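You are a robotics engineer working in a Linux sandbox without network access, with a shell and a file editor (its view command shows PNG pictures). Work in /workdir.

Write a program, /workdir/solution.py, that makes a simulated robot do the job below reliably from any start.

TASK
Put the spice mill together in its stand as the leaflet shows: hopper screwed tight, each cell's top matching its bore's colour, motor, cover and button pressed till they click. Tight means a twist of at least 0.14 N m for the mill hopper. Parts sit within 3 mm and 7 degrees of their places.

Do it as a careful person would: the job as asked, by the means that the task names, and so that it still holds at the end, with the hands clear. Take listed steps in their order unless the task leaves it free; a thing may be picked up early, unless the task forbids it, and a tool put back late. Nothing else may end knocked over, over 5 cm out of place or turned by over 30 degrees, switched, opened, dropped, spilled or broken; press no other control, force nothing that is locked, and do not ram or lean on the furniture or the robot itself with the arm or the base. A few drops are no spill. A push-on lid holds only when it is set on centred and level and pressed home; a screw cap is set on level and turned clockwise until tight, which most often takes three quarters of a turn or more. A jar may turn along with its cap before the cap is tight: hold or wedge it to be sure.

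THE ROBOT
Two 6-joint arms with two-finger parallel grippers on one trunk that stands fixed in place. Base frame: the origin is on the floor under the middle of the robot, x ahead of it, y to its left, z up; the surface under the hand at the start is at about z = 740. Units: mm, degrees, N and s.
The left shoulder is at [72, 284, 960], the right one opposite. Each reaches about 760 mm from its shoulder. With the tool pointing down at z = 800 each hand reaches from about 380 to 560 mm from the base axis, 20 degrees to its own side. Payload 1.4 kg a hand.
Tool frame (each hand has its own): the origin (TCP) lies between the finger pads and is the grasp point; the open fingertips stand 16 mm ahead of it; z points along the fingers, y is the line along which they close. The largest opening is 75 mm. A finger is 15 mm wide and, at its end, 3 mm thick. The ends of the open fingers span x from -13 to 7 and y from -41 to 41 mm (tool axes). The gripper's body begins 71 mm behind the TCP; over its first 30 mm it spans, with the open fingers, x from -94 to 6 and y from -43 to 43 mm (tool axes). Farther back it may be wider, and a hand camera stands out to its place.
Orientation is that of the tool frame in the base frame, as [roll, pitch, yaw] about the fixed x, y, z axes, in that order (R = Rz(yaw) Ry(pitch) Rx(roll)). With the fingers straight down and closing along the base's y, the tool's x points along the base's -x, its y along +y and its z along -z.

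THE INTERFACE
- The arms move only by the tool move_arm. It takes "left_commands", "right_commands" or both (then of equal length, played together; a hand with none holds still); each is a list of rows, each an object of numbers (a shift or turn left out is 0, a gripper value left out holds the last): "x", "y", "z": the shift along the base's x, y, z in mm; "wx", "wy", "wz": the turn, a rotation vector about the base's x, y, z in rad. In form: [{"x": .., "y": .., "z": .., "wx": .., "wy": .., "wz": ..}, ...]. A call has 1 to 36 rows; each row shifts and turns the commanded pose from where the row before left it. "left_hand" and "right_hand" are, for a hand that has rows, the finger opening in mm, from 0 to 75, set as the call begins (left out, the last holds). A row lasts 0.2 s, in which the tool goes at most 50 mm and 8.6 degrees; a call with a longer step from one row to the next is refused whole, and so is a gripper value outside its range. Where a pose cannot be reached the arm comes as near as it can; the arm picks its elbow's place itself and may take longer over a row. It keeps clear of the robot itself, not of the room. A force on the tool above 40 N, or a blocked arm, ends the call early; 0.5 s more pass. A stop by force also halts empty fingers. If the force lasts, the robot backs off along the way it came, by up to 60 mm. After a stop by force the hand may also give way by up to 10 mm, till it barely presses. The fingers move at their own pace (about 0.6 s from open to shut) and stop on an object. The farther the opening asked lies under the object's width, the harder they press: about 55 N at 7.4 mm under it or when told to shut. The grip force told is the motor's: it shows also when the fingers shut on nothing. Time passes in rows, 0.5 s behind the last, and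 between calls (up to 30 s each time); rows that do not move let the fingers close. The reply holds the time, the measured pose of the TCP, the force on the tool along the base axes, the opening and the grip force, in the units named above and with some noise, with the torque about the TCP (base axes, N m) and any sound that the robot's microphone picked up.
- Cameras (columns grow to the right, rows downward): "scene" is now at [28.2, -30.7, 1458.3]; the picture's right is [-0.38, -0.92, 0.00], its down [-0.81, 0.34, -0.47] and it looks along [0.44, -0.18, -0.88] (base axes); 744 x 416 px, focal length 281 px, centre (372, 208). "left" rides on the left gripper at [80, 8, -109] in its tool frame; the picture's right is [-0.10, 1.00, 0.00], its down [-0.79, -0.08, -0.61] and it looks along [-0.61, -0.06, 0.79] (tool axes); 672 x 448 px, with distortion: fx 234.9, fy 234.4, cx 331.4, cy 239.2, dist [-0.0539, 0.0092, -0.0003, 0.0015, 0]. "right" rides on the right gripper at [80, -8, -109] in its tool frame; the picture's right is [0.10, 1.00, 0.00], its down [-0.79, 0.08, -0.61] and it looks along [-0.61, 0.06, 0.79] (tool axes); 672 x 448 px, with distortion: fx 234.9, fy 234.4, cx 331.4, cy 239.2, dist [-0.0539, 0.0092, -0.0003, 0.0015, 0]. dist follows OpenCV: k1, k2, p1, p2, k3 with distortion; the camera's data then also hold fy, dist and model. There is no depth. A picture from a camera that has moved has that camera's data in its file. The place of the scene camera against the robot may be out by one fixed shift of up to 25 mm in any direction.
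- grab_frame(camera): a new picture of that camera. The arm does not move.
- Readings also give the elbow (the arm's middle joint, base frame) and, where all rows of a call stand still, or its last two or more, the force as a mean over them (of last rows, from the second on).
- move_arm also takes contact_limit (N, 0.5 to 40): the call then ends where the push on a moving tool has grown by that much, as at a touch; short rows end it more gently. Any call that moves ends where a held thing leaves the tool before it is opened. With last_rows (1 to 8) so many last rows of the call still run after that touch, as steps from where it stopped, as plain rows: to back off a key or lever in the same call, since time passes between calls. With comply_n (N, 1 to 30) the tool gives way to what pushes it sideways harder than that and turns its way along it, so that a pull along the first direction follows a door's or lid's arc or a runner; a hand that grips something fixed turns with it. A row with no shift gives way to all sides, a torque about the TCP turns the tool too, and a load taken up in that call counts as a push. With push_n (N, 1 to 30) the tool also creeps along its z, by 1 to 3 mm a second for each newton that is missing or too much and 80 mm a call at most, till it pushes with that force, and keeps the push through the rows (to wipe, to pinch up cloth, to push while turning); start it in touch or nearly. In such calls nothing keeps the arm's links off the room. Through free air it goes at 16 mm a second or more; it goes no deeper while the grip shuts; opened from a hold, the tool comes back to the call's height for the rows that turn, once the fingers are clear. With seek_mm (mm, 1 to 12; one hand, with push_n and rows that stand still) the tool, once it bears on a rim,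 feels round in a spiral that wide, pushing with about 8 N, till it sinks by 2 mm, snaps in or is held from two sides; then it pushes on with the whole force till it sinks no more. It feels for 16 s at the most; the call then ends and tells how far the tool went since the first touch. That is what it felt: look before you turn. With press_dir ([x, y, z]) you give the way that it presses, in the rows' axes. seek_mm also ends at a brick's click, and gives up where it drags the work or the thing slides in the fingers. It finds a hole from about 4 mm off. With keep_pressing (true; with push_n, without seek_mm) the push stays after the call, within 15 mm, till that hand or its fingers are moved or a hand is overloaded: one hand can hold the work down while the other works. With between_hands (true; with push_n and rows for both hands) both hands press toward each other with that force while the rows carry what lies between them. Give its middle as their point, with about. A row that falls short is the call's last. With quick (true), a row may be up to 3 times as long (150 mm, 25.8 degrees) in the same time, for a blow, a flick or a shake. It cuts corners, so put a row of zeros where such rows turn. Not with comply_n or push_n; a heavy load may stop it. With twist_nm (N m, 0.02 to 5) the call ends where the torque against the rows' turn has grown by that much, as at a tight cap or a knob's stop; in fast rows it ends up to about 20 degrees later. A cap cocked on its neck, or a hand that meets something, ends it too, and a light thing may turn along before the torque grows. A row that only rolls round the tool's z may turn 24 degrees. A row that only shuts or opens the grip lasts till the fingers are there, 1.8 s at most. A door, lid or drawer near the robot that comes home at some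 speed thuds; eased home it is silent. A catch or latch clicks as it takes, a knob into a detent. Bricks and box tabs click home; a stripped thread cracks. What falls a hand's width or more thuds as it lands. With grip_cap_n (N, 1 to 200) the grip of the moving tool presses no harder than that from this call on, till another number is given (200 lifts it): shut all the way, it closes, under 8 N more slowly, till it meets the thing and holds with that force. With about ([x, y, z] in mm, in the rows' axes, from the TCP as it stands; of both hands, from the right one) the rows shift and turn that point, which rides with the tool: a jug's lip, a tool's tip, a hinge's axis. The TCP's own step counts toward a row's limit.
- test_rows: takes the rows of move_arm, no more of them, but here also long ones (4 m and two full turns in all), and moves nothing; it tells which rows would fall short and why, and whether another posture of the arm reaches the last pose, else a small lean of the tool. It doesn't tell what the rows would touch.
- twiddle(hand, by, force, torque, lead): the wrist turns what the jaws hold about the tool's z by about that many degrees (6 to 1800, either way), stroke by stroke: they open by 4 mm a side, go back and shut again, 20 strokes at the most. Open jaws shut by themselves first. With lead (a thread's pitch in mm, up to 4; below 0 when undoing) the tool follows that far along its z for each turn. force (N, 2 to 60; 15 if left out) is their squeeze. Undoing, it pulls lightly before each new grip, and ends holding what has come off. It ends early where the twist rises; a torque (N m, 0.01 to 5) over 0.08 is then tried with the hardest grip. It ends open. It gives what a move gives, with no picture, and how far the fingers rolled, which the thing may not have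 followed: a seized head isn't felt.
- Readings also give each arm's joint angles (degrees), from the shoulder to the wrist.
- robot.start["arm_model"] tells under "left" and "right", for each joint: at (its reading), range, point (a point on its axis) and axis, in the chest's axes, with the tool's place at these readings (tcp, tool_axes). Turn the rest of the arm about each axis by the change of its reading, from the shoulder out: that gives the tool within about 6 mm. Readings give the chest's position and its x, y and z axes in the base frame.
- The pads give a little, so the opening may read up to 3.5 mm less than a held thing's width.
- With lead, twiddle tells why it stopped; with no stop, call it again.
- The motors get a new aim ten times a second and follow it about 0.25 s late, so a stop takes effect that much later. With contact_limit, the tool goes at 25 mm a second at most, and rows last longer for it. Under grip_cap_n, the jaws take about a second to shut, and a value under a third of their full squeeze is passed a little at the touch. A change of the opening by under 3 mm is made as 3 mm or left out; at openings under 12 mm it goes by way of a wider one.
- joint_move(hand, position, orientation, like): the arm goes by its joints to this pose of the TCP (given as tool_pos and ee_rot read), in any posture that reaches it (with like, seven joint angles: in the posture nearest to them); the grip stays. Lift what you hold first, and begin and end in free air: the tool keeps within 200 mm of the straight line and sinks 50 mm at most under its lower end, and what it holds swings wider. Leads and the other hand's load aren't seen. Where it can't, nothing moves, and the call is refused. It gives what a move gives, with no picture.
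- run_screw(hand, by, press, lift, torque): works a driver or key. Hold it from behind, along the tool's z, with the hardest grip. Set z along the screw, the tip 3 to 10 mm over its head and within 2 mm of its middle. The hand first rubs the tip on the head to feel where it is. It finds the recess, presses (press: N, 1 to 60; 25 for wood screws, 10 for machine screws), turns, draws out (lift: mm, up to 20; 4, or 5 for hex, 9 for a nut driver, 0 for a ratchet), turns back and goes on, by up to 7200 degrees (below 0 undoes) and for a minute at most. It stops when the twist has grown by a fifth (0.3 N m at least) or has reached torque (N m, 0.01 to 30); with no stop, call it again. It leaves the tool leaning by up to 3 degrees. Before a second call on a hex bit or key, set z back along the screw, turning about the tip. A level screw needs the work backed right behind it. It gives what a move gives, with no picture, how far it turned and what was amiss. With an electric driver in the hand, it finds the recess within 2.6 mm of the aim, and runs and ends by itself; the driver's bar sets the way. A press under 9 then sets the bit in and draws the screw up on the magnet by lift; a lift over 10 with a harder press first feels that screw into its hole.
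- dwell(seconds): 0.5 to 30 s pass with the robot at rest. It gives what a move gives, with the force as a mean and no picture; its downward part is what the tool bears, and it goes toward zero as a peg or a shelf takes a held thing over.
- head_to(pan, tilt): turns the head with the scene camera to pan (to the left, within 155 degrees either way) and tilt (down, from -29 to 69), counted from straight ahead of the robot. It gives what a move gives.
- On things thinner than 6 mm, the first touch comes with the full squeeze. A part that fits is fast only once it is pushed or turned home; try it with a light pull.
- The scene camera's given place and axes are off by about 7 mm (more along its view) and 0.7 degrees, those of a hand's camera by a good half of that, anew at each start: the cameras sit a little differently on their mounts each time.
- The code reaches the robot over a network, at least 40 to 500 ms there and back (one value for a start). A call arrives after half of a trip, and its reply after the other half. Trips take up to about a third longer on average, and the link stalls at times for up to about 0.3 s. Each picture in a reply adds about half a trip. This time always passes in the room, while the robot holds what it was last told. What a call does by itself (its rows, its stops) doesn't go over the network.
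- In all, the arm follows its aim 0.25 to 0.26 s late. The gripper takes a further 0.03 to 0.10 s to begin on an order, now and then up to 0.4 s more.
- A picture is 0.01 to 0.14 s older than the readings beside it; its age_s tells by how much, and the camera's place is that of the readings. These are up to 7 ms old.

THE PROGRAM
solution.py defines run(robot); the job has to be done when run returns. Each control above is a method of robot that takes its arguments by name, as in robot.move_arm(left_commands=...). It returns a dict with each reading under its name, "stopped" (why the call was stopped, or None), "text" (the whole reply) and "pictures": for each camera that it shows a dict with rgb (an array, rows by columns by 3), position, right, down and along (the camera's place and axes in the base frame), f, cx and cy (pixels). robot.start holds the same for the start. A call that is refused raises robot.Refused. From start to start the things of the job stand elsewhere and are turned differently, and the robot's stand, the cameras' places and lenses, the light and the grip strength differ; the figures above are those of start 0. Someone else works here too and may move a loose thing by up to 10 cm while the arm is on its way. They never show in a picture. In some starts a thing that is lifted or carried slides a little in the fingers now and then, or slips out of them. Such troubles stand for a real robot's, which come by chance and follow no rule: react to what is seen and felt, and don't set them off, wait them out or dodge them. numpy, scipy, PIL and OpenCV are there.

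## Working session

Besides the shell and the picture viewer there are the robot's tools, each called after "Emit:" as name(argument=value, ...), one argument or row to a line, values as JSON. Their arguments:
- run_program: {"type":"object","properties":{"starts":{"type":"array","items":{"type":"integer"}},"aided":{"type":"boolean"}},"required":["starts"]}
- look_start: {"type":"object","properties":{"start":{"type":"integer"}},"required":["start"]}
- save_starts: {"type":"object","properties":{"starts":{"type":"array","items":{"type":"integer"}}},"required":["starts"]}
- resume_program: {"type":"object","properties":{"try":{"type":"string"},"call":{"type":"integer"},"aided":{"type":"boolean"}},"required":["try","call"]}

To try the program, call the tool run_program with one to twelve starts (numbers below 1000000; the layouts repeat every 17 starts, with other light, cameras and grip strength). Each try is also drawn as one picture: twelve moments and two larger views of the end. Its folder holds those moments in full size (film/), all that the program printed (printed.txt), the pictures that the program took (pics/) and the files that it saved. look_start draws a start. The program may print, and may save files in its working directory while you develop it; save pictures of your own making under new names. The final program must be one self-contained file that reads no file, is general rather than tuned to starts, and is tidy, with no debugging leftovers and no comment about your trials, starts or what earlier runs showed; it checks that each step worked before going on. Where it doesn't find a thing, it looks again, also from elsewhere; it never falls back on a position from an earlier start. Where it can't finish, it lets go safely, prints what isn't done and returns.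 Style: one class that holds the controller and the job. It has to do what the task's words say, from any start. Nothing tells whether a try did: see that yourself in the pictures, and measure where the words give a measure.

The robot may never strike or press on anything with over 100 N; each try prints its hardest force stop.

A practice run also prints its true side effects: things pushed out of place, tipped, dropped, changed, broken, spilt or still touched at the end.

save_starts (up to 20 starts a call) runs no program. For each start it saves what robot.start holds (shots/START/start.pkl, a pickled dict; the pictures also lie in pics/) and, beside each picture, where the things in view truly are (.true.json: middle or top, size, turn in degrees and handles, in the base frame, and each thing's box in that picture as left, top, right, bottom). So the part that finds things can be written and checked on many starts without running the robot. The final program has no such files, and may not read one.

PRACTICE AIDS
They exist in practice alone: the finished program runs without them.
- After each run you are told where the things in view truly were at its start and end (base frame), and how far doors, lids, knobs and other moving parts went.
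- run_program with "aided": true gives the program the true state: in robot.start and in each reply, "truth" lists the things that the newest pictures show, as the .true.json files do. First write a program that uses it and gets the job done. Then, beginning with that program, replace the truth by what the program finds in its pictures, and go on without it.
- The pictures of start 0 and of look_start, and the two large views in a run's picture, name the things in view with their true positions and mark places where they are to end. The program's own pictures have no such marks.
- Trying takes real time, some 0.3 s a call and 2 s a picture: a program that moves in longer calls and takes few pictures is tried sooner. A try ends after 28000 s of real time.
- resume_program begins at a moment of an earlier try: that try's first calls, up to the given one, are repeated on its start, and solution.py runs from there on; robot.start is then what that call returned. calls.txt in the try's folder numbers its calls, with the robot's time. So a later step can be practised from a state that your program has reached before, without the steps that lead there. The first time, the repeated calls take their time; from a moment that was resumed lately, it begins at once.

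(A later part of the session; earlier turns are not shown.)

```bash
cd /workdir && sed -n 1,470p src/e_job.py
```

```text
# ---------------------------------------------------------------- the job

STEPS = ("stand", "foot", "cone", "hopper", "motor", "cell0", "cell1", "cell2", "cell3", "cover", "button")
# Heights of a part's lower end over the table: where it ends, where it is let go, and where it enters.
SEAT = {"stand": 0, "foot": 8, "cone": 20, "hopper": 44, "motor": 77, "cell0": 105, "cell1": 105, "cell2": 101,
        "cell3": 101, "cover": 88, "button": 162}
LET_GO = {"foot": 8, "cone": 20, "hopper": 49, "motor": 78, "cell": 125, "cover": 89, "button": 164}
MOUTH = {"foot": 22, "cone": 52, "hopper": 52, "motor": 85, "cell": 135, "cover": 135, "button": 170}
PLAY = {"foot": 1.3, "cone": 1.3, "hopper": 0.9, "motor": 1.0, "cell": 0.7, "cover": 0.9, "button": 0.8}
BENEATH = {"foot": ["stand"], "cone": ["foot", "stand"], "hopper": ["foot", "cone", "stand"],
           "motor": ["hopper", "foot", "cone", "stand"], "cell": ["motor"], "cover": ["motor"], "button": ["cover"]}
CLICKS = ("motor", "cover", "button")
TIGHT = 0.22                                    # N m, with a margin over the twist that is asked
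MATCH = 0.36                                    # the least share of a part's edges that has to be seen
TRIES = 10                                      # how often a step is begun at most
DETOUR = 8                                      # the cost of setting a part aside and taking it anew

OTHER = {"left": "right", "right": "left"}
PARK = {hand: MIRROR[hand] @ pointing((130, -540, 1020), -75) @ MIRROR[hand] for hand in HANDS}
STILL = {"x": 0.0}
DRIFT = np.diag([0] * 6 + [1.5, 1.5, 1.5, 0.3, 0.3, 0.3]) ** 2     # change of an arm's error over 100 mm
# How unsure the pose of a part is, in shift and turn.
SEEN = np.array([3, 3, 0.5, 0.3, 0.3, 3])
SURVEYED = np.array([10, 10, 0.5, 0.3, 0.3, 10])
ASKEW = np.array([6, 6, 8, 10, 10, 5])
FALLEN = np.array([10, 10, 1, 3, 3, 12])


def end_up(name):
    """Whether a part ends with its top up (1) or down (-1)."""
    return -1 if name in ("cell2", "cell3") else 1


def nearer(pose):
    return "left" if pose[1, 3] > 0 else "right"


def bearing(hand, point):
    return heading(point - apply(MIRROR[hand], SHOULDER))


class MillJob:
    """Builds the mill. A step that goes wrong raises RuntimeError and is tried again from what is then seen."""

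    def __init__(self, robot):
        self.robot, self.state = robot, robot.start
        self.random = np.random.default_rng(0)
        self.error = {hand: np.zeros(12) for hand in HANDS}
        self.doubt = {hand: np.diag([0.5, 0.8, 0.8, 2, 1.3, 2, 4, 4, 5, 0.5, 0.5, 0.5]) ** 2 for hand in HANDS}
        self.last_look = {hand: self.read(hand) for hand in HANDS}
        self.load = dict.fromkeys(HANDS)
        self.told, self.mount = {}, {}
        for hand in HANDS:
            picture = robot.start["pictures"][hand]
            self.told[hand] = inv(self.read(hand)) @ camera_pose(picture)
            self.mount[hand] = calibrate(make_view(picture, self.told[hand]), self.gap(hand))[0]
        self.things, self.unsure, self.built, self.clicked = {}, {}, [], False
        self.lost, self.refuted, self.fallen, self.failures = dict.fromkeys(STEPS), [], set(), 0
        self.scene_shift, self.sightings, self.fixes, self.scene = np.zeros(3), {}, [], None
        self.space, self.room = GRID[..., 2] - TABLE - 140, None

    # ------------------------------------------------------------ readings

    def listen(self, reply):
        self.clicked |= "snap" in (reply.get("heard") or "")
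        return reply

    def picture(self, camera):
        return self.listen(self.robot.grab_frame(camera=camera))["pictures"][camera]

    def read(self, hand):
        return euler(self.state[hand + "_tool_pos"], self.state[hand + "_ee_rot"])

    def gap(self, hand):
        return self.state[hand + "_finger_gap"]

    def actual(self, hand, reading=None):
        """Where the tool truly is at a reading, as far as the pictures have told."""
        reading = self.read(hand) if reading is None else reading
        return moved(reading, error_map(hand, reading) @ self.error[hand])

    def reading(self, hand, tool):
        """What the arm has to read for the tool to be truly at a pose."""
        rough = moved(tool, -error_map(hand, tool) @ self.error[hand])
        return moved(tool, -error_map(hand, rough) @ self.error[hand])

    def held(self, hand):
        return self.actual(hand) @ self.load[hand][1]

    # ------------------------------------------------------------ moving

    def play(self, hand, readings, rest=0, **options):
        """Lead the arm through these readings; tells why it was stopped, if it was."""
        steps = [offset(one, other) for one, other in zip([self.read(hand), *readings], readings)]
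        rows = [dict(zip(("x", "y", "z", "wx", "wy", "wz"), np.r_[step[:3], np.radians(step[3:])].tolist()))
                for step in steps] + [STILL] * rest
        for first in range(0, len(rows), 36):
            self.state = self.listen(self.robot.move_arm(**{hand + "_commands": rows[first:first + 36]}, **options))
            stopped = self.state["stopped"]
            if self.load[hand]:
                if "left the tool" in (stopped or "") or self.gap(hand) < WIDTH[kind(self.load[hand][0])] - 4.5:
                    self.note_slip(hand)
            if stopped:
                return stopped
        return None

    def note_slip(self, hand):
        """The held part is gone: into its seat if it was over that, else to some place on the table."""
        name = self.load[hand][0]
        pose, self.load[hand] = self.held(hand), None
        self.fallen.add(name)
        if self.over_stand(name, pose, 25):
            self.mount_part(name)
        else:
            self.lost[name] = middle(name, pose)
        raise RuntimeError(f"the {kind(name)} slipped out of the fingers")

    def straight(self, hand, start, goal, pace):
        """Readings on the straight way between two, pace mm apart at most."""
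        step = offset(start, goal)
        bend = abs(joints_for(hand, goal) - joints_for(hand, start)).max()
        count = int(max(norm(step[:3]) / pace, norm(step[3:]) / 5, bend / 4)) + 1
        return [moved(start, step * share / count) for share in range(1, count + 1)]

    def line(self, hand, *tools, pace=15.0, rest=0, **options):
        """Move the tool straight to one pose after another."""
        corners = [self.read(hand)] + [self.reading(hand, tool) for tool in tools]
        readings = [pose for ends in zip(corners, corners[1:]) for pose in self.straight(hand, *ends, pace)]
        return self.play(hand, readings, rest, **options)

    def settle(self, hand, tool, within):
        """Repeat a small move till the tool has come to rest right over a pose."""
        for _ in range(5):
            if norm(offset(self.actual(hand), tool)[:2]) > within:
                self.line(hand, tool)

    def grip(self, hand, opening):
        self.play(hand, [], 1, **{hand + "_hand": float(opening)})

    def lower(self, hand, depth, force=4.0):
        """Go straight down till a touch, by depth at most; tells how far the tool went."""
        start = self.read(hand)
        self.play(hand, self.straight(hand, start, shift(z=-depth) @ start, 1.5), 1, contact_limit=force)
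        return start[2, 3] - self.read(hand)[2, 3]

    def clearance(self, hand, joints, carried, skip=()):
        """The least distance of an arm and the balls it carries from everything else, for a stack of joints."""
        centres, radii = arm_balls(hand, joints, carried)
        foreign = ndimage.map_coordinates(self.space, np.moveaxis(centres - GRID[0, 0, 0], -1, 0) / 10, order=1,
                                          mode="nearest")
        room = np.minimum(distance_to_body(centres), foreign)
        for name, pose in self.things.items():
            if name not in skip:
                room = np.minimum(room, distance_to(name, pose, centres))
        other = OTHER[hand]
        spots, sizes = arm_balls(other, joints_for(other, self.actual(other))[None],
                                 hand_balls(self.gap(other), self.load[other]))
        box = centres.min((0, 1)) - 150, centres.max((0, 1)) + 150
        for spot, size in zip(spots[0], sizes):
            if (box[0] < spot).all() and (spot < box[1]).all():
                room = np.minimum(room, norm(centres - spot, axis=-1) - size - 10)
        return (room - radii).min(1)

    def travel(self, hand, tool, rest=0, **options):
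        """Take the arm through free air to a pose."""
        ends = joints_for(hand, np.array([self.actual(hand), tool]))
        carried = hand_balls(self.gap(hand), self.load[hand])
        tight = self.clearance(hand, ends, carried) - 2
        if tight[1] < -2:
            raise RuntimeError(f"no room for the {hand} arm")

        def fill(corners, degrees):
            return np.vstack([np.linspace(one, other, int(abs(other - one).max() / degrees) + 2)[1:]
                              for one, other in zip(corners, corners[1:])])

        def margin(corners):
            path = fill(corners, 2.5)
            away = abs(path[:, None] - ends).max(2)
            return (self.clearance(hand, path, carried) - np.minimum((tight + 0.7 * away).min(1), 30)).min()

        routes = [ends]
        for _ in range(400):
            shares = np.sort(self.random.uniform(-0.1, 1.1, self.random.integers(1, 3)))[:, None]
            raised = self.random.normal([0, -1, 0.4, 0.3, 0, 0], [0.4, 0.6, 0.8, 0.8, 0.5, 0.5], (len(shares), 6))
            via = ends[0] + shares * (ends[1] - ends[0]) + raised * self.random.uniform(5, 40)
            routes.append([ends[0], *np.clip(via, LOWEST + 15, HIGHEST - 15), ends[1]])
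        routes.sort(key=lambda corners: norm(np.diff(corners, axis=0), axis=1).sum())
        route = next((corners for corners in routes if margin(corners) >= 0), None)
        if route is None:
            self.line(hand, shift(z=40) @ self.actual(hand), pace=6, contact_limit=10)
            raise RuntimeError(f"no free way for the {hand} arm")
        path = fill(route, 0.5)
        poses, readings, last = self.reading(hand, tool_at(hand, path)), [self.read(hand)], ends[0]
        for joints, pose in zip(path[:-1], poses):
            step = offset(readings[-1], pose)
            if norm(step[:3]) > 32 or norm(step[3:]) > 6.5 or abs(joints - last).max() > 5.5:
                readings.append(pose)
                last = joints
        stopped = self.play(hand, readings[1:] + [poses[-1]], rest, **options)
        if stopped or norm(offset(self.read(hand), poses[-1])[:3]) > 40:
            raise RuntimeError(f"the {hand} arm did not get where it was sent")

    def park(self, hand):
        if norm(self.read(hand)[:3, 3] - PARK[hand][:3, 3]) > 50:
            self.travel(hand, PARK[hand], **({} if self.load[hand] else {hand + "_hand": 75.0}))

    # ------------------------------------------------------------ looking over the table

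    def with_part(self, name):
        """A part and all that stands on it."""
        return self.built if name in self.built else [name]

    def group(self, name):
        return [(kind(other), inv(self.things[name]) @ self.things[other] if other != name else np.eye(4))
                for other in self.with_part(name)]

    def put(self, name, pose, doubt):
        """Note where a part, with all that stands on it, has been found."""
        for other, (_, place) in zip(self.with_part(name), self.group(name)):
            self.things[other], self.unsure[other] = pose @ place, doubt
        self.lost.pop(name, None)
        self.sightings.pop(name, None)

    def lose(self, name):
        """Note that a part is not where it was thought to be."""
        self.lost[name] = middle(name, self.things[name])
        self.sightings.pop(name, None)
        if name not in self.built:
            del self.things[name]

    def refute(self, name):
        """Note that a part is not where it seemed to be, so that this place is doubted from now on."""
        self.refuted.append((kind(name), self.things[name]))
        self.lose(name)
        raise RuntimeError(f"the {kind(name)} is not where it seemed to be")

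    def mount_part(self, name):
        """Note that a part has been let go over its seat."""
        self.things[name] = self.seat(name, SEAT[name] if kind(name) == "cell" else LET_GO[name])
        self.unsure[name] = self.unsure["stand"]
        self.built.append(name)

    def over_stand(self, name, pose, within=45):
        return bool(self.built) and norm((middle(name, pose) - self.things["stand"][:3, 3])[:2]) < within

    def cover(self, view, name, margin):
        """The pixels of a part and of all that stands on it."""
        return np.any([silhouette(view, other, self.things[other], margin) for other in self.with_part(name)], 0)

    def candidates(self, view, difference, name):
        """Poses in which a view may show a part, with their merits."""
        part, group = kind(name), self.group(name)
        if name not in self.lost:
            pose = self.things[name]
            return [rated(view, group, score, frame(way) @ pose)
                    for score, way in likeness(view, difference, [(part, pose)], 12)[:1]]
        last = self.lost[name]
        usual = attitudes("motor" if len(group) > 4 else part)
        hits = search(view, difference, group, usual)
        if last is not None and name not in self.built:
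            hits += [(merit - 0.1 * (name not in self.fallen), pose)
                     for merit, pose in search(view, difference, group, upset(part))]

        def objection(pose):
            centre = middle(part, pose)
            far = 0 if last is None else max(norm((centre - last)[:2]) - 120, 0) / 5000
            return far + sum(0.06 + 0.1 * (angle(pose[:3, 2], other[:3, 2]) < 30) for what, other in self.refuted
                             if what == part and norm(centre - middle(part, other)) < 30)

        return [(merit - objection(pose), pose) for merit, pose in hits]

    def detect(self, view, difference, names, leniency=0.0):
        """Search a view for parts, the likeliest first; the view turns blind where they are found."""
        hits, known = [], {}
        for name in names:
            key = kind(name) if name in self.lost and self.lost[name] is None else name
            known[key] = known[key] if key in known else self.candidates(view, difference, name)
            hits += [(merit, name, pose) for merit, pose in known[key] if merit > MERIT[kind(name)] - leniency]
        missing = list(names)
        for _, name, pose in sorted(hits, key=lambda hit: -hit[0]):
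            mask = silhouette(view, name, pose, 1)
            if name in missing and mask.any() and view.blind[mask].mean() < 0.45:
                missing.remove(name)
                self.put(name, pose, FALLEN if name in self.fallen else SURVEYED)
                view.blind[self.cover(view, name, 1)] = 1
                if not view.lens.any():
                    self.sightings[name] = view.eye - self.scene_shift, unit(middle(name, pose) - view.eye)
        for name in missing:
            if name not in self.lost:
                self.lose(name)

    def survey(self, wanted):
        """With the arms out of the way, find the parts on the table and chart what else stands there."""
        for hand in HANDS:
            self.park(hand)
        picture = self.picture("scene")
        view = make_view(picture, frame(self.scene_shift) @ camera_pose(picture))
        difference, bare = contrast(view)
        self.scene = picture, difference, bare
        if self.built and "stand" not in self.lost:
            view.blind[self.cover(view, "stand", 1)] = 1
        self.detect(view, difference, [name for name, pose in self.things.items()
                                       if name not in self.built and not self.over_stand(name, pose)], 0.08)
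        self.detect(view, difference, [name for name, last in self.lost.items() if last is None or name == wanted])
        if wanted in self.lost:
            self.detect(view, difference, [wanted], 0.1)
        self.redraw()

    def redraw(self):
        """Chart all that the last survey showed and that is no part of the mill."""
        picture, difference, free = self.scene
        view = make_view(picture, frame(self.scene_shift) @ camera_pose(picture))
        for name in self.things:
            if name not in self.lost:
                free |= silhouette(view, name, self.things[name], 3)
        self.space, self.room = chart(view, difference, free)

    def correct_scene(self, name):
        """Use a part that a hand has just measured to learn where the scene camera truly is."""
        eye, ray = self.sightings.pop(name)
        self.fixes.append((np.eye(3) - np.outer(ray, ray), middle(name, self.things[name]) - eye))
        for _ in range(3):
            weights = [1 / (1 + (norm(across @ (way - self.scene_shift)) / 12) ** 2) for across, way in self.fixes]
            self.scene_shift = np.linalg.solve(
                0.01 * np.eye(3) + sum(weight * across for weight, (across, _) in zip(weights, self.fixes)),
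                sum(weight * across @ way for weight, (across, way) in zip(weights, self.fixes)))
        for other, (eye, ray) in self.sightings.items():
            start, centre = eye + self.scene_shift, middle(other, self.things[other])
            way = start + ray * (centre[2] - start[2]) / ray[2] - centre
            for member in self.with_part(other):
                self.things[member] = frame(way) @ self.things[member]
        self.redraw()

    def find(self, name):
        """Look for a part that is not where it was: from the head, then with the hands from several places."""
        self.survey(name)
        last = self.lost.get(name)
        stations = [(hand, MIRROR[hand] @ shift(*SHOULDER[:2]) @ turn(z=yaw) @ pointing((340, 0, 990), 0, 5)
                     @ MIRROR[hand]) for yaw in (25, 55, -10, -40) for hand in HANDS]
        if last is not None:
            stations.sort(key=lambda station: norm(apply(station[1], [-100, 0, 240]) - last))
        for hand, tool in stations:
            if name not in self.lost:
                return
            self.park(OTHER[hand])
            self.travel(hand, shift(*self.random.uniform(-25, 25, 2)) @ tool, 4)
            view = halved(self.view(hand))
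            difference = contrast(view)[0]
            for other, pose in self.things.items():
                if other not in self.lost and sees(view, middle(other, pose)):
                    view.blind[silhouette(view, other, pose, 1)] = 1
            self.detect(view, difference, [name], 0.02 * min(self.failures, 5))
            self.redraw()
        if name in self.lost:
            self.lost[name] = np.array([450.0, 0, TABLE]) if last is None else last
            raise RuntimeError(f"the {kind(name)} is nowhere to be seen")

    # ------------------------------------------------------------ measuring with a hand's camera

    def view(self, hand):
        picture = self.picture(hand)
        reading = camera_pose(picture) @ inv(self.told[hand])
        gone = offset(self.last_look[hand], reading)
        self.doubt[hand] = self.doubt[hand] + DRIFT * min(0.15 + norm(gone[:3]) / 100 + norm(gone[3:]) / 30, 2)
        self.last_look[hand] = reading
        view = make_view(picture, self.actual(hand, reading) @ self.mount[hand])
        for which, tool, margin in ((hand, self.actual(hand, reading), 2), (OTHER[hand], self.actual(OTHER[hand]), 5)):
            for corners in (finger(self.gap(which), -1), finger(self.gap(which), 1), PALM):
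                if which == hand or sees(view, apply(tool, corners)).any():
                    hide(view, apply(tool, corners), margin)
        return view

    def bodies(self, but=()):
        """All parts that could hide something in a view."""
        poses = {**self.things, **{load[0]: self.held(hand) for hand, load in self.load.items() if load}}
        return [(kind(name), pose) for name, pose in poses.items() if name not in but]

    def locate(self, hand, view, names):
        """Find parts that stand together; corrects both their place and the arm's error. Gives the match."""
        guess = self.things[names[0]]
        group = [(kind(name), inv(guess) @ self.things[name]) for name in names]
        pivot = np.mean([middle(name, self.things[name]) for name in names], 0)
        lever = np.eye(6)
        lever[:3, 3:] = np.radians(np.cross(pivot - self.last_look[hand][:3, 3], np.eye(3)))
        effect = -lever @ error_map(hand, self.last_look[hand])
        spread = effect @ self.doubt[hand] @ effect.T + np.diag(self.unsure[names[0]]) ** 2
        guesses = [guess]
        if self.unsure[names[0]][5] > 5 and names[0] not in self.built:
            guesses = variants(names[0], guess, lying(guess) or names[0] in self.fallen)
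        fits = [(*fit(view, group, start, spread, self.bodies(names)), start) for start in guesses]
        pose, match, left, start = max(fits, key=lambda result: result[1])
        if match < MATCH:
            return match
        local = frame(apply(inv(start), pivot))
        gain = self.doubt[hand] @ effect.T @ inv(spread)
        self.error[hand] = self.error[hand] + gain @ offset(start @ local, pose @ local)
        self.doubt[hand] = self.doubt[hand] - gain @ (spread - left) @ gain.T
        camera = self.actual(hand, self.last_look[hand]) @ self.mount[hand]
        change = camera @ inv(view.pose) @ pose @ inv(guess)
        together = self.with_part(names[0])
        for name in together:
            self.things[name] = change @ self.things[name]
            self.unsure[name] = SEEN if norm(pivot - view.eye) < 300 else SURVEYED
        view.pose, view.eye = camera, camera[:3, 3]
        if together[0] in self.sightings:
            self.correct_scene(together[0])
        return match

    def expect(self, hand, view, names):
        """Locate parts, and count them as lost if they are not about where they were."""
        if self.locate(hand, view, names) >= MATCH:
            return
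        if self.unsure[names[0]][0] < SURVEYED[0]:
            self.unsure[names[0]] = SURVEYED
            if self.locate(hand, view, names) >= MATCH:
                return
        self.refute(self.with_part(names[0])[0])

    def study(self, name, hand):
        """Measure a part from close by with a hand's camera; tells whether that gets there."""
        self.park(OTHER[hand])
        near = self.watch(hand, middle(name, self.things[name]) + [0, 0, 25])
        if near:
            self.expect(hand, self.view(hand), self.with_part(name))
        return near

    def check_load(self, hand, view):
        """Measure how the held part sits in the fingers."""
        name, place = self.load[hand]
        tool = view.pose @ inv(self.mount[hand])
        axes = np.kron(np.eye(2), tool[:3, :3])
        fits = [fit(view, [(kind(name), np.eye(4))], tool @ place, axes @ np.diag(doubt) ** 2 @ axes.T,
                    self.bodies([name])) for doubt in ([1.5, 0.7, 1.5, 0.5, 0.5, 0.5], [5, 0.7, 5, 1, 5, 1])]
        pose, match, _ = fits[int(fits[1][1] > fits[0][1] + 0.1)]
        if match >= MATCH:
            self.load[hand] = name, inv(tool) @ pose
        return match

    def compare(self, hand, eyes):
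        """Measure the held part against its seat with the cameras of these hands, the holding one last."""
        name = self.load[hand][0]
        beneath = BENEATH[kind(name)]
        before = self.things[beneath[0]]
        guess, weights, sums = self.held(hand), np.zeros((6, 6)), np.zeros(6)
        for eye in eyes:
            view = self.view(eye)
            if eye == hand:
                self.expect(hand, view, beneath)
            elif self.locate(eye, view, beneath) < MATCH:
                continue
            change = self.things[beneath[0]] @ inv(before)
            start = self.held(hand) if eye == hand else change @ guess
            spread = np.diag([2, 2, 2, 1, 1, 1] if eye == hand else [3, 3, 3, 2, 2, 2]) ** 2.0
            pose, match, _ = fit(view, [(kind(name), np.eye(4))], start, spread, self.bodies([name]))
            if match >= MATCH:
                pose, ray = inv(change) @ pose, unit(lower_end(name, pose) - view.eye)
                weight = np.diag([1, 1, 1, 0.05, 0.05, 0.05]) + np.kron(np.diag([-0.99, 1]), np.outer(ray, ray))
                weights += weight
                sums += weight @ np.r_[lower_end(name, pose) - lower_end(name, guess), swing(guess[:3, 2], pose[:3, 2])]
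        step = np.linalg.solve(weights + np.diag([0.01] * 3 + [0.2] * 3), sums)
        pose = self.things[beneath[0]] @ inv(before) @ moved(guess, step, lower_end(name, guess))
        self.load[hand] = name, inv(self.actual(hand)) @ pose

    # ------------------------------------------------------------ choosing poses

    def seat(self, name, height):
        """The pose of a part on the axis of its seat, with its lower end at a height over the table."""
        under = BENEATH[kind(name)][0]
```

```bash
cd /workdir && sed -n 471,916p src/e_job.py
```

```text
        across = BORES[int(name[-1])] if kind(name) == "cell" else (0, 0)
        pose = self.things[under] @ shift(*across, height - SEAT[under])
        return pose if end_up(name) > 0 else pose @ shift(z=HEIGHT["cell"]) @ turn(x=180)

    def top(self):
        """The height of the stack over the table."""
        return max(SEAT[name] + HEIGHT[kind(name)] for name in self.built)

    def whim(self, count):
        """Random costs that grow with each failure, so that a step is not tried the same way again."""
        return self.random.uniform(0, 0.2 + min(self.failures, 4), count)

    def strain(self, hand, tools, gap, skip=(), lifts=(), wanted=12):
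        """What speaks against each tool pose and the lifted ones; infinite where it can't be taken."""
        cost = (joints_for(hand, tools)[:, 5] / 150) ** 2
        worst, stages = np.zeros(len(tools)), [tools, *lifts]
        for poses in stages:
            joints = joints_for(hand, self.reading(hand, poses))
            spare = np.minimum(joints - LOWEST, HIGHEST - joints).min(1)
            extra = (np.maximum(15 - spare, 0) / 8) ** 2 + (np.maximum(55 - joints[:, 2], 0) / 20) ** 2
            worst = np.maximum(worst, np.where(spare > 3, extra, np.inf))
        cost += worst
        worst = np.zeros(len(tools))
        for poses in stages:
            left = np.isfinite(cost + worst)
            if left.any():
                room = self.clearance(hand, joints_for(hand, poses[left]), hand_balls(gap), skip)
                extra = np.where(room > 0.5, (np.maximum(wanted - room, 0) / 8) ** 2, np.inf)
                worst[left] = np.maximum(worst[left], extra)
        return cost + worst

    def placings(self, hand, name, place, target):
        """Tool poses that put a part, held as place, on a target in any turn about the vertical, and their costs."""
        centre = frame(middle(name, target))
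        tools = np.array([centre @ turn(z=yaw) @ inv(centre) @ target @ inv(place) for yaw in range(0, 360, 10)])
        pitch = np.degrees(np.arctan2(-tools[0, 2, 0], -tools[0, 2, 2]))
        if not -8 < pitch < 76:
            return tools, np.full(len(tools), np.inf)
        rise = 40 if name == "stand" else self.top() + 25 - LET_GO[kind(name)]
        cost = self.strain(hand, tools, WIDTH[kind(name)] + 6, [name], [shift(z=rise) @ tools])
        return tools, cost + ((pitch - 40) / 35) ** 2 + self.whim(len(tools))

    def plan(self, name, target, hands=HANDS):
        """The hand and grasp by which a part is best taken to a target."""
        pose = self.things[name]
        skip = [other for other in self.things
                if other == name or on_rest(name, pose) and on_rest(other, self.things[other])]
        tools, costs = grasps(name, pose, end_up(name))
        costs += self.whim(len(costs))
        options = []
        for hand in hands:
            cost = costs + self.strain(hand, tools, OPENING[kind(name)], skip, [backed(tools, 70)])
            options += [(cost[index], hand, index) for index in np.flatnonzero(np.isfinite(cost))]
        best, least = None, np.inf
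        for cost, hand, index in sorted(options)[:80]:
            if cost < least:
                cost += min(self.placings(hand, name, inv(tools[index]) @ pose, target)[1].min(), DETOUR)
                if cost < least:
                    best, least = (hand, tools[index]), cost
        if not best:
            if not self.study(name, nearer(pose)):
                self.refute(name)
            raise RuntimeError(f"no way to grasp the {kind(name)}")
        return best

    def free_spots(self, skip=()):
        """Points on the table before the robot, and the room round each."""
        spots, room = GRID[14:46:2, ::2, 0].reshape(-1, 3), self.room[14:46:2, ::2].ravel()
        for name, pose in self.things.items():
            if name not in skip:
                room = np.minimum(room, distance_to(name, pose, spots + [0, 0, 10]))
        return spots, room

    def work_place(self):
        """Where both arms work best on the stand: its pose there, or None if it is well where it is."""
        spots, room = self.free_spots(["stand"])
        near, far = np.sort([norm(spots - apply(MIRROR[hand], SHOULDER), axis=1) ** 2 - (SHOULDER[2] - TABLE) ** 2
                             for hand in HANDS], 0) ** 0.5
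        cost = ((near - 360) / 30) ** 2 + (np.maximum(far - 430, 0) / 60) ** 2 + (np.maximum(130 - room, 0) / 35) ** 2
        cost += (np.maximum(330 - spots[:, 0], 0) / 25) ** 2 + 100 * (room < 68)
        if "stand" in self.things:
            if cost[norm(spots - self.things["stand"][:3, 3], axis=1).argmin()] < cost.min() + 1.5:
                return None
        return frame(spots[cost.argmin()])

    def watch(self, hand, point, along=None):
        """Bring a hand's camera close to a point, if given along a direction; tells whether there is room."""
        ways = np.array([(yaw, pitch, distance) for yaw in range(0, 360, 10) for pitch in (10, 20, 30, 40, 50)
                         for distance in (70, 90, 120, 160)])
        tools = np.array([pointing(point, yaw, pitch) @ frame(distance * unit(self.mount[hand][:3, 3]))
                          for yaw, pitch, distance in ways])
        cost = self.strain(hand, tools, 75, wanted=32) + ((ways[:, 1] - 32) / 20) ** 2 + ways[:, 2] / 35
        if along is not None:
            cost += 8 * np.sin(np.radians(ways[:, 0] - heading(along))) ** 2
        for index in np.argsort(cost)[:20]:
            eye = apply(tools[index], self.mount[hand][:3, 3])
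            loose = [(kind(name), pose) for name, pose in self.things.items() if name not in self.built + ["stand"]]
            if np.isfinite(cost[index]) and cast(loose, eye, unit(point - eye)[None])[0][0] > norm(point - eye):
                self.travel(hand, tools[index], 3, **{hand + "_hand": 75.0})
                return True
        return False

    # ------------------------------------------------------------ handling

    def take(self, name, target):
        """Pick a part up, if possible so that it can go on to the target; gives the hand."""
        part = kind(name)
        hand, tool = self.plan(name, target)
        self.park(OTHER[hand])
        self.travel(hand, backed(tool, 70), 3, **{hand + "_hand": 75.0})
        self.expect(hand, self.view(hand), [name])
        better = self.plan(name, target, [hand])[1]
        if norm(offset(tool, better)[3:]) > 15 or norm(offset(tool, better)[:3]) > 15:
            self.travel(hand, backed(better, 70))
        place = inv(better) @ self.things[name]
        self.line(hand, backed(better, 40), rest=3, **{hand + "_hand": float(OPENING[part])})
        self.expect(hand, self.view(hand), [name])
        tool = self.things[name] @ inv(place)
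        self.line(hand, backed(tool, 22), rest=1)
        self.line(hand, tool, pace=5, rest=1, contact_limit=12)
        miss = offset(self.actual(hand), tool)[:3]
        if norm(miss) < 6:
            self.settle(hand, shift(z=max(-miss[2], 0)) @ tool, 1.3)
            self.grip(hand, 0)
        if norm(miss) >= 6 or abs(self.gap(hand) + 1 - WIDTH[part]) > 2.5:
            self.grip(hand, OPENING[part])
            self.line(hand, backed(tool, 70))
            self.unsure[name] = SURVEYED
            raise RuntimeError(f"the fingers did not close on the {part}")
        pose, self.clicked = self.things.pop(name), False
        self.load[hand] = name, squeezed(name, inv(self.actual(hand)) @ pose)
        rise = self.top() + 10 - LET_GO[part] if self.over_stand(name, pose) else 15
        self.line(hand, shift(z=rise) @ self.actual(hand), pace=6)
        self.line(hand, backed(self.actual(hand), 45), rest=3)
        self.check_load(hand, self.view(hand))
        return hand

    def let_go(self, hand, pose=None):
        """Open the fingers and draw back from the part, which stays at a pose or where it is held."""
        name = self.load[hand][0]
        self.things[name], self.load[hand] = self.held(hand) if pose is None else pose, None
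        self.unsure[name] = np.array([5, 5, 0.5, 0.3, 0.3, 6 if name in self.fallen else 5])
        self.grip(hand, min(WIDTH[kind(name)] + (8 if kind(name) == "cell" else 18), 75))
        self.line(hand, backed(self.actual(hand), 20), pace=6)
        self.line(hand, backed(self.actual(hand), 50), rest=3, **{hand + "_hand": 75.0})

    def set_down(self, hand, tool):
        """Put the held part on the table, where the tool is at a pose."""
        name = self.load[hand][0]
        self.travel(hand, shift(z=40) @ tool)
        self.line(hand, shift(z=8) @ tool, rest=1)
        for _ in range(3):
            self.lower(hand, self.actual(hand)[2, 3] - tool[2, 3] + 7)
            if self.actual(hand)[2, 3] < tool[2, 3] + 4:
                break
        pose = tool @ self.load[hand][1]
        self.let_go(hand, shift(*(middle(name, self.held(hand)) - middle(name, pose))[:2]) @ pose)

    def set_aside(self, hand):
        """Put the held part on a free spot from which it can be taken to its seat."""
        name, place = self.load[hand]
        part, sign = kind(name), end_up(name)
        upright = np.degrees(np.arctan2(-place[0, 2] * sign, -place[2, 2] * sign))
        spots, room = self.free_spots()
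        roomy = room > max(HEIGHT[part] / 2, RADIUS[part]) + 20
        best, least = None, np.inf
        for tilt, penalty in ((0, 10 * (part == "cell")), (90, 1), (-90, 1), (180, 20)):
            pitch = (upright + tilt + 180) % 360 - 180
            if not -48 < pitch < 62 or not roomy.any():
                continue
            tool = pointing((0, 0, 0), 0, pitch)
            depth = apply(tool @ place, rims(name))[:, 2].min()
            tool = shift(*-middle(name, tool @ place)[:2], -depth) @ tool
            chosen = self.random.choice(np.flatnonzero(roomy), 1500)
            moves = np.array([frame(spots[index]) @ turn(z=self.random.uniform(0, 360)) for index in chosen])
            usable = slack(hand, moves @ tool) > 10
            chosen, moves = chosen[usable], moves[usable]
            cost = penalty + (np.maximum(90 - room[chosen], 0) / 40) ** 2
            cost += norm(moves[:, :2, 3] - self.actual(hand)[:2, 3], axis=1) / 300
            cost += self.strain(hand, moves @ tool, OPENING[part], lifts=[shift(z=45) @ moves @ tool])
            if abs(tilt) == 90 and len(cost):
                pose = shift(z=TABLE) @ tool @ place
                again = grasp(name, pose, grip_height(name, sign), heading(sign * pose[:3, 2]), -30)
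                again = moves @ shift(z=-TABLE) @ again
                cost += np.minimum(np.min([self.strain(taker, again, OPENING[part], lifts=[backed(again, 70)])
                                           + 0.5 * (taker != hand) for taker in HANDS], 0), 20)
            if len(cost) and cost.min() < least:
                best, least = moves[cost.argmin()] @ tool, cost.min()
        if best is None:
            raise RuntimeError(f"no place to set the {part} down")
        self.set_down(hand, best)

    def fetch(self, name, target):
        """Get a part into a hand so that it can go to a target; gives the hand and its pose there."""
        for _ in range(4):
            if name in self.lost:
                self.find(name)
            hand = next((hand for hand, load in self.load.items() if load), None) or self.take(name, target)
            self.park(OTHER[hand])
            tools, costs = self.placings(hand, name, self.load[hand][1], target)
            if costs.min() < DETOUR + 3:
                return hand, tools[costs.argmin()]
            self.set_aside(hand)
        raise RuntimeError(f"the {kind(name)} can't be held as it has to be")

    def aligned(self, hand, pose):
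        """The tool pose nearest to the present one that brings the held part to a pose, in any spin."""
        name, held = self.load[hand][0], self.held(hand)
        end = lower_end(name, held)
        return moved(self.actual(hand), np.r_[lower_end(name, pose) - end, swing(held[:3, 2], pose[:3, 2])], end)

    def hover(self, hand, height):
        """Bring the held part over its seat, with its lower end at a height."""
        now, tool = self.actual(hand), self.aligned(hand, self.seat(self.load[hand][0], height))
        rise = tool[2, 3] - now[2, 3]
        if abs(rise) > 4:
            self.line(hand, shift(z=rise) @ now if rise > 0 else shift(z=-rise) @ tool, tool, pace=5)
        else:
            self.line(hand, tool, pace=5)
        self.settle(hand, tool, 0.5)

    def insert(self, name):
        """Set a part on its seat; gives the hands whose cameras then look at it."""
        part = kind(name)
        hand, tool = self.fetch(name, self.seat(name, LET_GO[part]))
        self.travel(hand, shift(z=self.top() + 25 - LET_GO[part]) @ tool, 3)
        view = self.view(hand)
        self.expect(hand, view, BENEATH[part])
        self.check_load(hand, view)
        height = max(self.top(), MOUTH[part]) + 6
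        self.hover(hand, height)
        eyes = [hand]
        if self.watch(OTHER[hand], lower_end(name, self.seat(name, MOUTH[part])), self.actual(hand)[:3, 1]):
            eyes.insert(0, OTHER[hand])
        for attempt in range(10):
            self.compare(hand, eyes)
            mouth = self.seat(name, MOUTH[part])
            miss = lower_end(name, self.held(hand)) - lower_end(name, mouth)
            tilt = angle(self.held(hand)[:3, 2], mouth[:3, 2])
            if miss[2] < 9 and norm(miss[:2]) < PLAY[part] + 0.08 * attempt and tilt < 2.5:
                needed = MOUTH[part] + miss[2] - LET_GO[part]
                if self.sink(hand, needed, 0 if part == "cell" else 4) > needed - min(3, (needed - miss[2]) / 2):
                    break
            if norm(miss[:2]) < 2.5:
                height = MOUTH[part] + 4
            self.hover(hand, height)
        else:
            self.hover(hand, self.top() + 25)
            self.set_aside(hand)
            raise RuntimeError(f"the {part} does not go into its seat")
        self.mount_part(name)
        self.let_go(hand, self.things[name])
        return eyes

    def sink(self, hand, depth, beyond):
        """Lower the held part by a depth, and on till a touch by up to beyond; tells how far it went."""
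        gone = 0
        for _ in range(4):
            step = self.lower(hand, depth + beyond - gone)
            gone += step
            if gone > depth - 2 or step < 1.5:
                break
        return gone

    def standing_out(self, hand, name):
        """Look at a part on the stack: how far it stands above its place, or None if it is not seen in line."""
        view = self.view(hand)
        self.expect(hand, view, [other for other in self.built if other != name])
        place = self.seat(name, SEAT[name])
        spread = np.diag([0.7, 0.7, 8 if kind(name) == "cell" else 5, 1.5, 1.5, 7]) ** 2
        pose, match, _ = max((fit(view, [(kind(name), np.eye(4))], guess, spread, self.bodies([name]))
                              for guess in variants(name, self.things[name], False)), key=lambda result: result[1])
        if match < MATCH or angle(pose[:3, 2], place[:3, 2]) > 4:
            return None
        if name == "motor":
            self.things[name] = self.things[name] @ turn(z=heading((inv(self.things[name]) @ pose)[:3, 0]))
        return lower_end(name, pose)[2] - lower_end(name, place)[2]

    def inspect(self, name, eyes, allowed):
        """Look at a part on the stack with these hands, then from new places, till it is seen low enough."""
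        heights, first = [], nearer(self.things["stand"])
        for index, hand in enumerate([*eyes, first, OTHER[first]]):
            if index >= len(eyes):
                self.park(OTHER[hand])
                self.watch(hand, middle(name, self.things[name]))
            proud = self.standing_out(hand, name)
            if proud is not None and proud < allowed:
                return proud
            heights += [] if proud is None else [proud]
        return min(heights, default=np.inf)

    def check_seat(self, name, eyes):
        """Make sure that a part that was let go sits in its seat; else it counts as loose again."""
        cell = kind(name) == "cell"
        allowed = 2.5 + (0 if cell else LET_GO[name] - SEAT[name]) + 2 * (name in CLICKS)
        proud = self.inspect(name, eyes, allowed)
        if cell and allowed <= proud < np.inf:
            proud = self.inspect(name, [self.press(name, proud, 18)], allowed)
        if proud < allowed:
            return
        self.built.remove(name)
        self.fallen.add(name)
        self.unsure[name], hand = ASKEW, OTHER[nearer(self.things["stand"])]
        if cell or self.locate(hand, self.view(hand), [name]) < MATCH + 0.08:
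            self.lose(name)
        raise RuntimeError(f"the {kind(name)} does not sit in its seat")

    # ------------------------------------------------------------ fastening

    def press(self, name, proud, force):
        """Press a part down with the fingertips, harder and harder till it clicks; gives the hand."""
        for hand in HANDS:
            if norm(self.read(hand)[:2, 3] - self.things["stand"][:2, 3]) < 250:
                self.park(hand)

        def poses(hand, above):
            spot = lower_end(name, self.seat(name, SEAT[name] + proud + BULK[kind(name)] + above))
            return np.array([pointing(spot, bearing(hand, spot), pitch) @ shift(z=-16) for pitch in range(2, 23, 4)])

        costs = {hand: self.strain(hand, poses(hand, 0), 0, self.built, [poses(hand, 25)]) + np.arange(6) ** 2 / 3
                 for hand in HANDS}
        hand = min(HANDS, key=lambda hand: costs[hand].min())
        choice = costs[hand].argmin()
        self.travel(hand, poses(hand, 25)[choice], 3)
        self.expect(hand, self.view(hand), self.built)
        self.line(hand, poses(hand, 14)[choice], rest=2, **{hand + "_hand": 22.0 if name == "cover" else 0.0})
        self.line(hand, poses(hand, 5)[choice], rest=1)
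        self.lower(hand, 11 + proud)
        for push in range(6, force + 1, 6):
            if not self.clicked:
                self.play(hand, [], 5 + 3 * min(self.failures, 3), push_n=push, press_dir=[0, 0, -1])
        self.play(hand, [], 3, push_n=1, press_dir=[0, 0, -1])
        self.line(hand, shift(z=40) @ self.actual(hand), pace=6)
        self.line(hand, self.actual(hand), rest=3, **{hand + "_hand": 75.0})
        return hand

    def snap(self, name):
        """Press a part till it clicks."""
        if not self.clicked:
            self.press(name, LET_GO[name] - SEAT[name], 30)
        if not self.clicked:
            raise RuntimeError(f"the {name} did not click")
        self.things[name] = shift(z=SEAT[name] - LET_GO[name]) @ self.things[name]

    def over_hopper(self, hand, yaw, height=76):
        spot = self.things["foot"][:3, 3] + [0, 0, height - SEAT["foot"]]
        return pointing(spot, bearing(hand, spot) + yaw)

    def stroke(self, hand, way, push):
        """Give the hopper half a turn, clockwise (way 1) or back (-1); tells whether it came tight."""
        self.line(hand, self.over_hopper(hand, 90 * way), pace=6, rest=1)
        self.line(hand, self.over_hopper(hand, 90 * way), rest=1)
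        self.grip(hand, 0)
        if abs(self.gap(hand) + 1 - WIDTH["hopper"]) > 3:
            self.grip(hand, 75)
            self.line(hand, shift(z=55) @ self.actual(hand))
            raise RuntimeError("the fingers did not close on the hopper")
        turns = [self.reading(hand, self.over_hopper(hand, way * (90 - 7.5 * row))) for row in range(25)]
        turns = [frame(self.read(hand)[:3, 3] - turns[0][:3, 3]) @ pose for pose in turns[1:]]
        tight = "torque grew" in (self.play(hand, turns, push_n=push, twist_nm=TIGHT if way > 0 else 1) or "")
        if tight and way > 0:
            self.play(hand, [self.read(hand) @ turn(z=2 * row) for row in range(1, 6)], 3, push_n=16)
        self.play(hand, [], 4, push_n=1)
        self.grip(hand, 72)
        return tight

    def screw(self, way):
        """Screw the hopper tight (way 1) or loose (-1), pressing it down so that the foot does not turn along."""
        for hand in HANDS:
            self.park(hand)
        hand = min(HANDS, key=lambda hand: self.strain(
            hand, np.array([self.over_hopper(hand, yaw) for yaw in (-90, -45, 0, 45, 90)]), 75, self.built).max())
        self.travel(hand, self.over_hopper(hand, 0, 130), 3)
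        self.expect(hand, self.view(hand), ["stand", "foot"])
        self.line(hand, self.over_hopper(hand, 90 * way, 125), self.over_hopper(hand, 90 * way, 100), rest=1)
        tight = any(self.stroke(hand, way, push) for push in ([12] * 5 + [18] * 4 if way > 0 else [18, 8, 4]))
        self.line(hand, shift(z=55) @ self.actual(hand), rest=1)
        return tight

    def tighten(self):
        """Screw the hopper home; if it jams before that, undo it for a new start."""
        if not self.screw(1):
            raise RuntimeError("the hopper does not come tight")
        self.things["hopper"] = self.seat("hopper", SEAT["hopper"])
        if self.inspect("hopper", [], 2.5) >= 2.5:
            self.screw(-1)
            raise RuntimeError("the hopper jams before it is home")

    # ------------------------------------------------------------ the steps

    def place_stand(self):
        """Bring the stand to where both arms can work on it, and have each arm's camera measure it."""
        if "stand" in self.sightings:
            self.unsure["stand"] = SURVEYED * [2.2, 2.2, 1, 1, 1, 1]
            self.study("stand", nearer(self.things["stand"]))
        target = self.work_place()
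        if target is not None:
            hand, tool = self.fetch("stand", target)
            self.set_down(hand, tool)
            self.expect(hand, self.view(hand), ["stand"])
        for hand in HANDS:
            self.study("stand", hand)
        self.built.append("stand")

    def do(self, name):
        """One step of the leaflet, from wherever an earlier attempt has left it."""
        if "stand" in self.lost:
            self.find("stand")
        elif name not in [*self.lost, *self.built] and not any(self.load.values()):
            self.survey(name)
        if name == "stand":
            self.place_stand()
            return
        self.check_seat(name, [] if name in self.built else self.insert(name))
        if name == "hopper":
            self.tighten()
        elif name in CLICKS:
            self.snap(name)

    def withdraw(self):
        """Put down what is still held and take both arms out of the way."""
        for hand in HANDS:
            if self.load[hand]:
                self.set_aside(hand)
        for hand in HANDS:
            self.park(hand)

    def attempt(self, action, *arguments):
        """Begin an action again and again till it works; tells whether it did."""
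        for failures in range(TRIES):
            self.failures = failures
            try:
                action(*arguments)
                return True
            except (RuntimeError, self.robot.Refused) as trouble:
                print(f"Trouble: {trouble}.")
        return False

    def run(self):
        for index, name in enumerate(STEPS):
            if not self.attempt(self.do, name):
                print("Not done:", ", ".join(STEPS[index:]))
                break
        else:
            print("The mill is put together.")
        self.attempt(self.withdraw)
```

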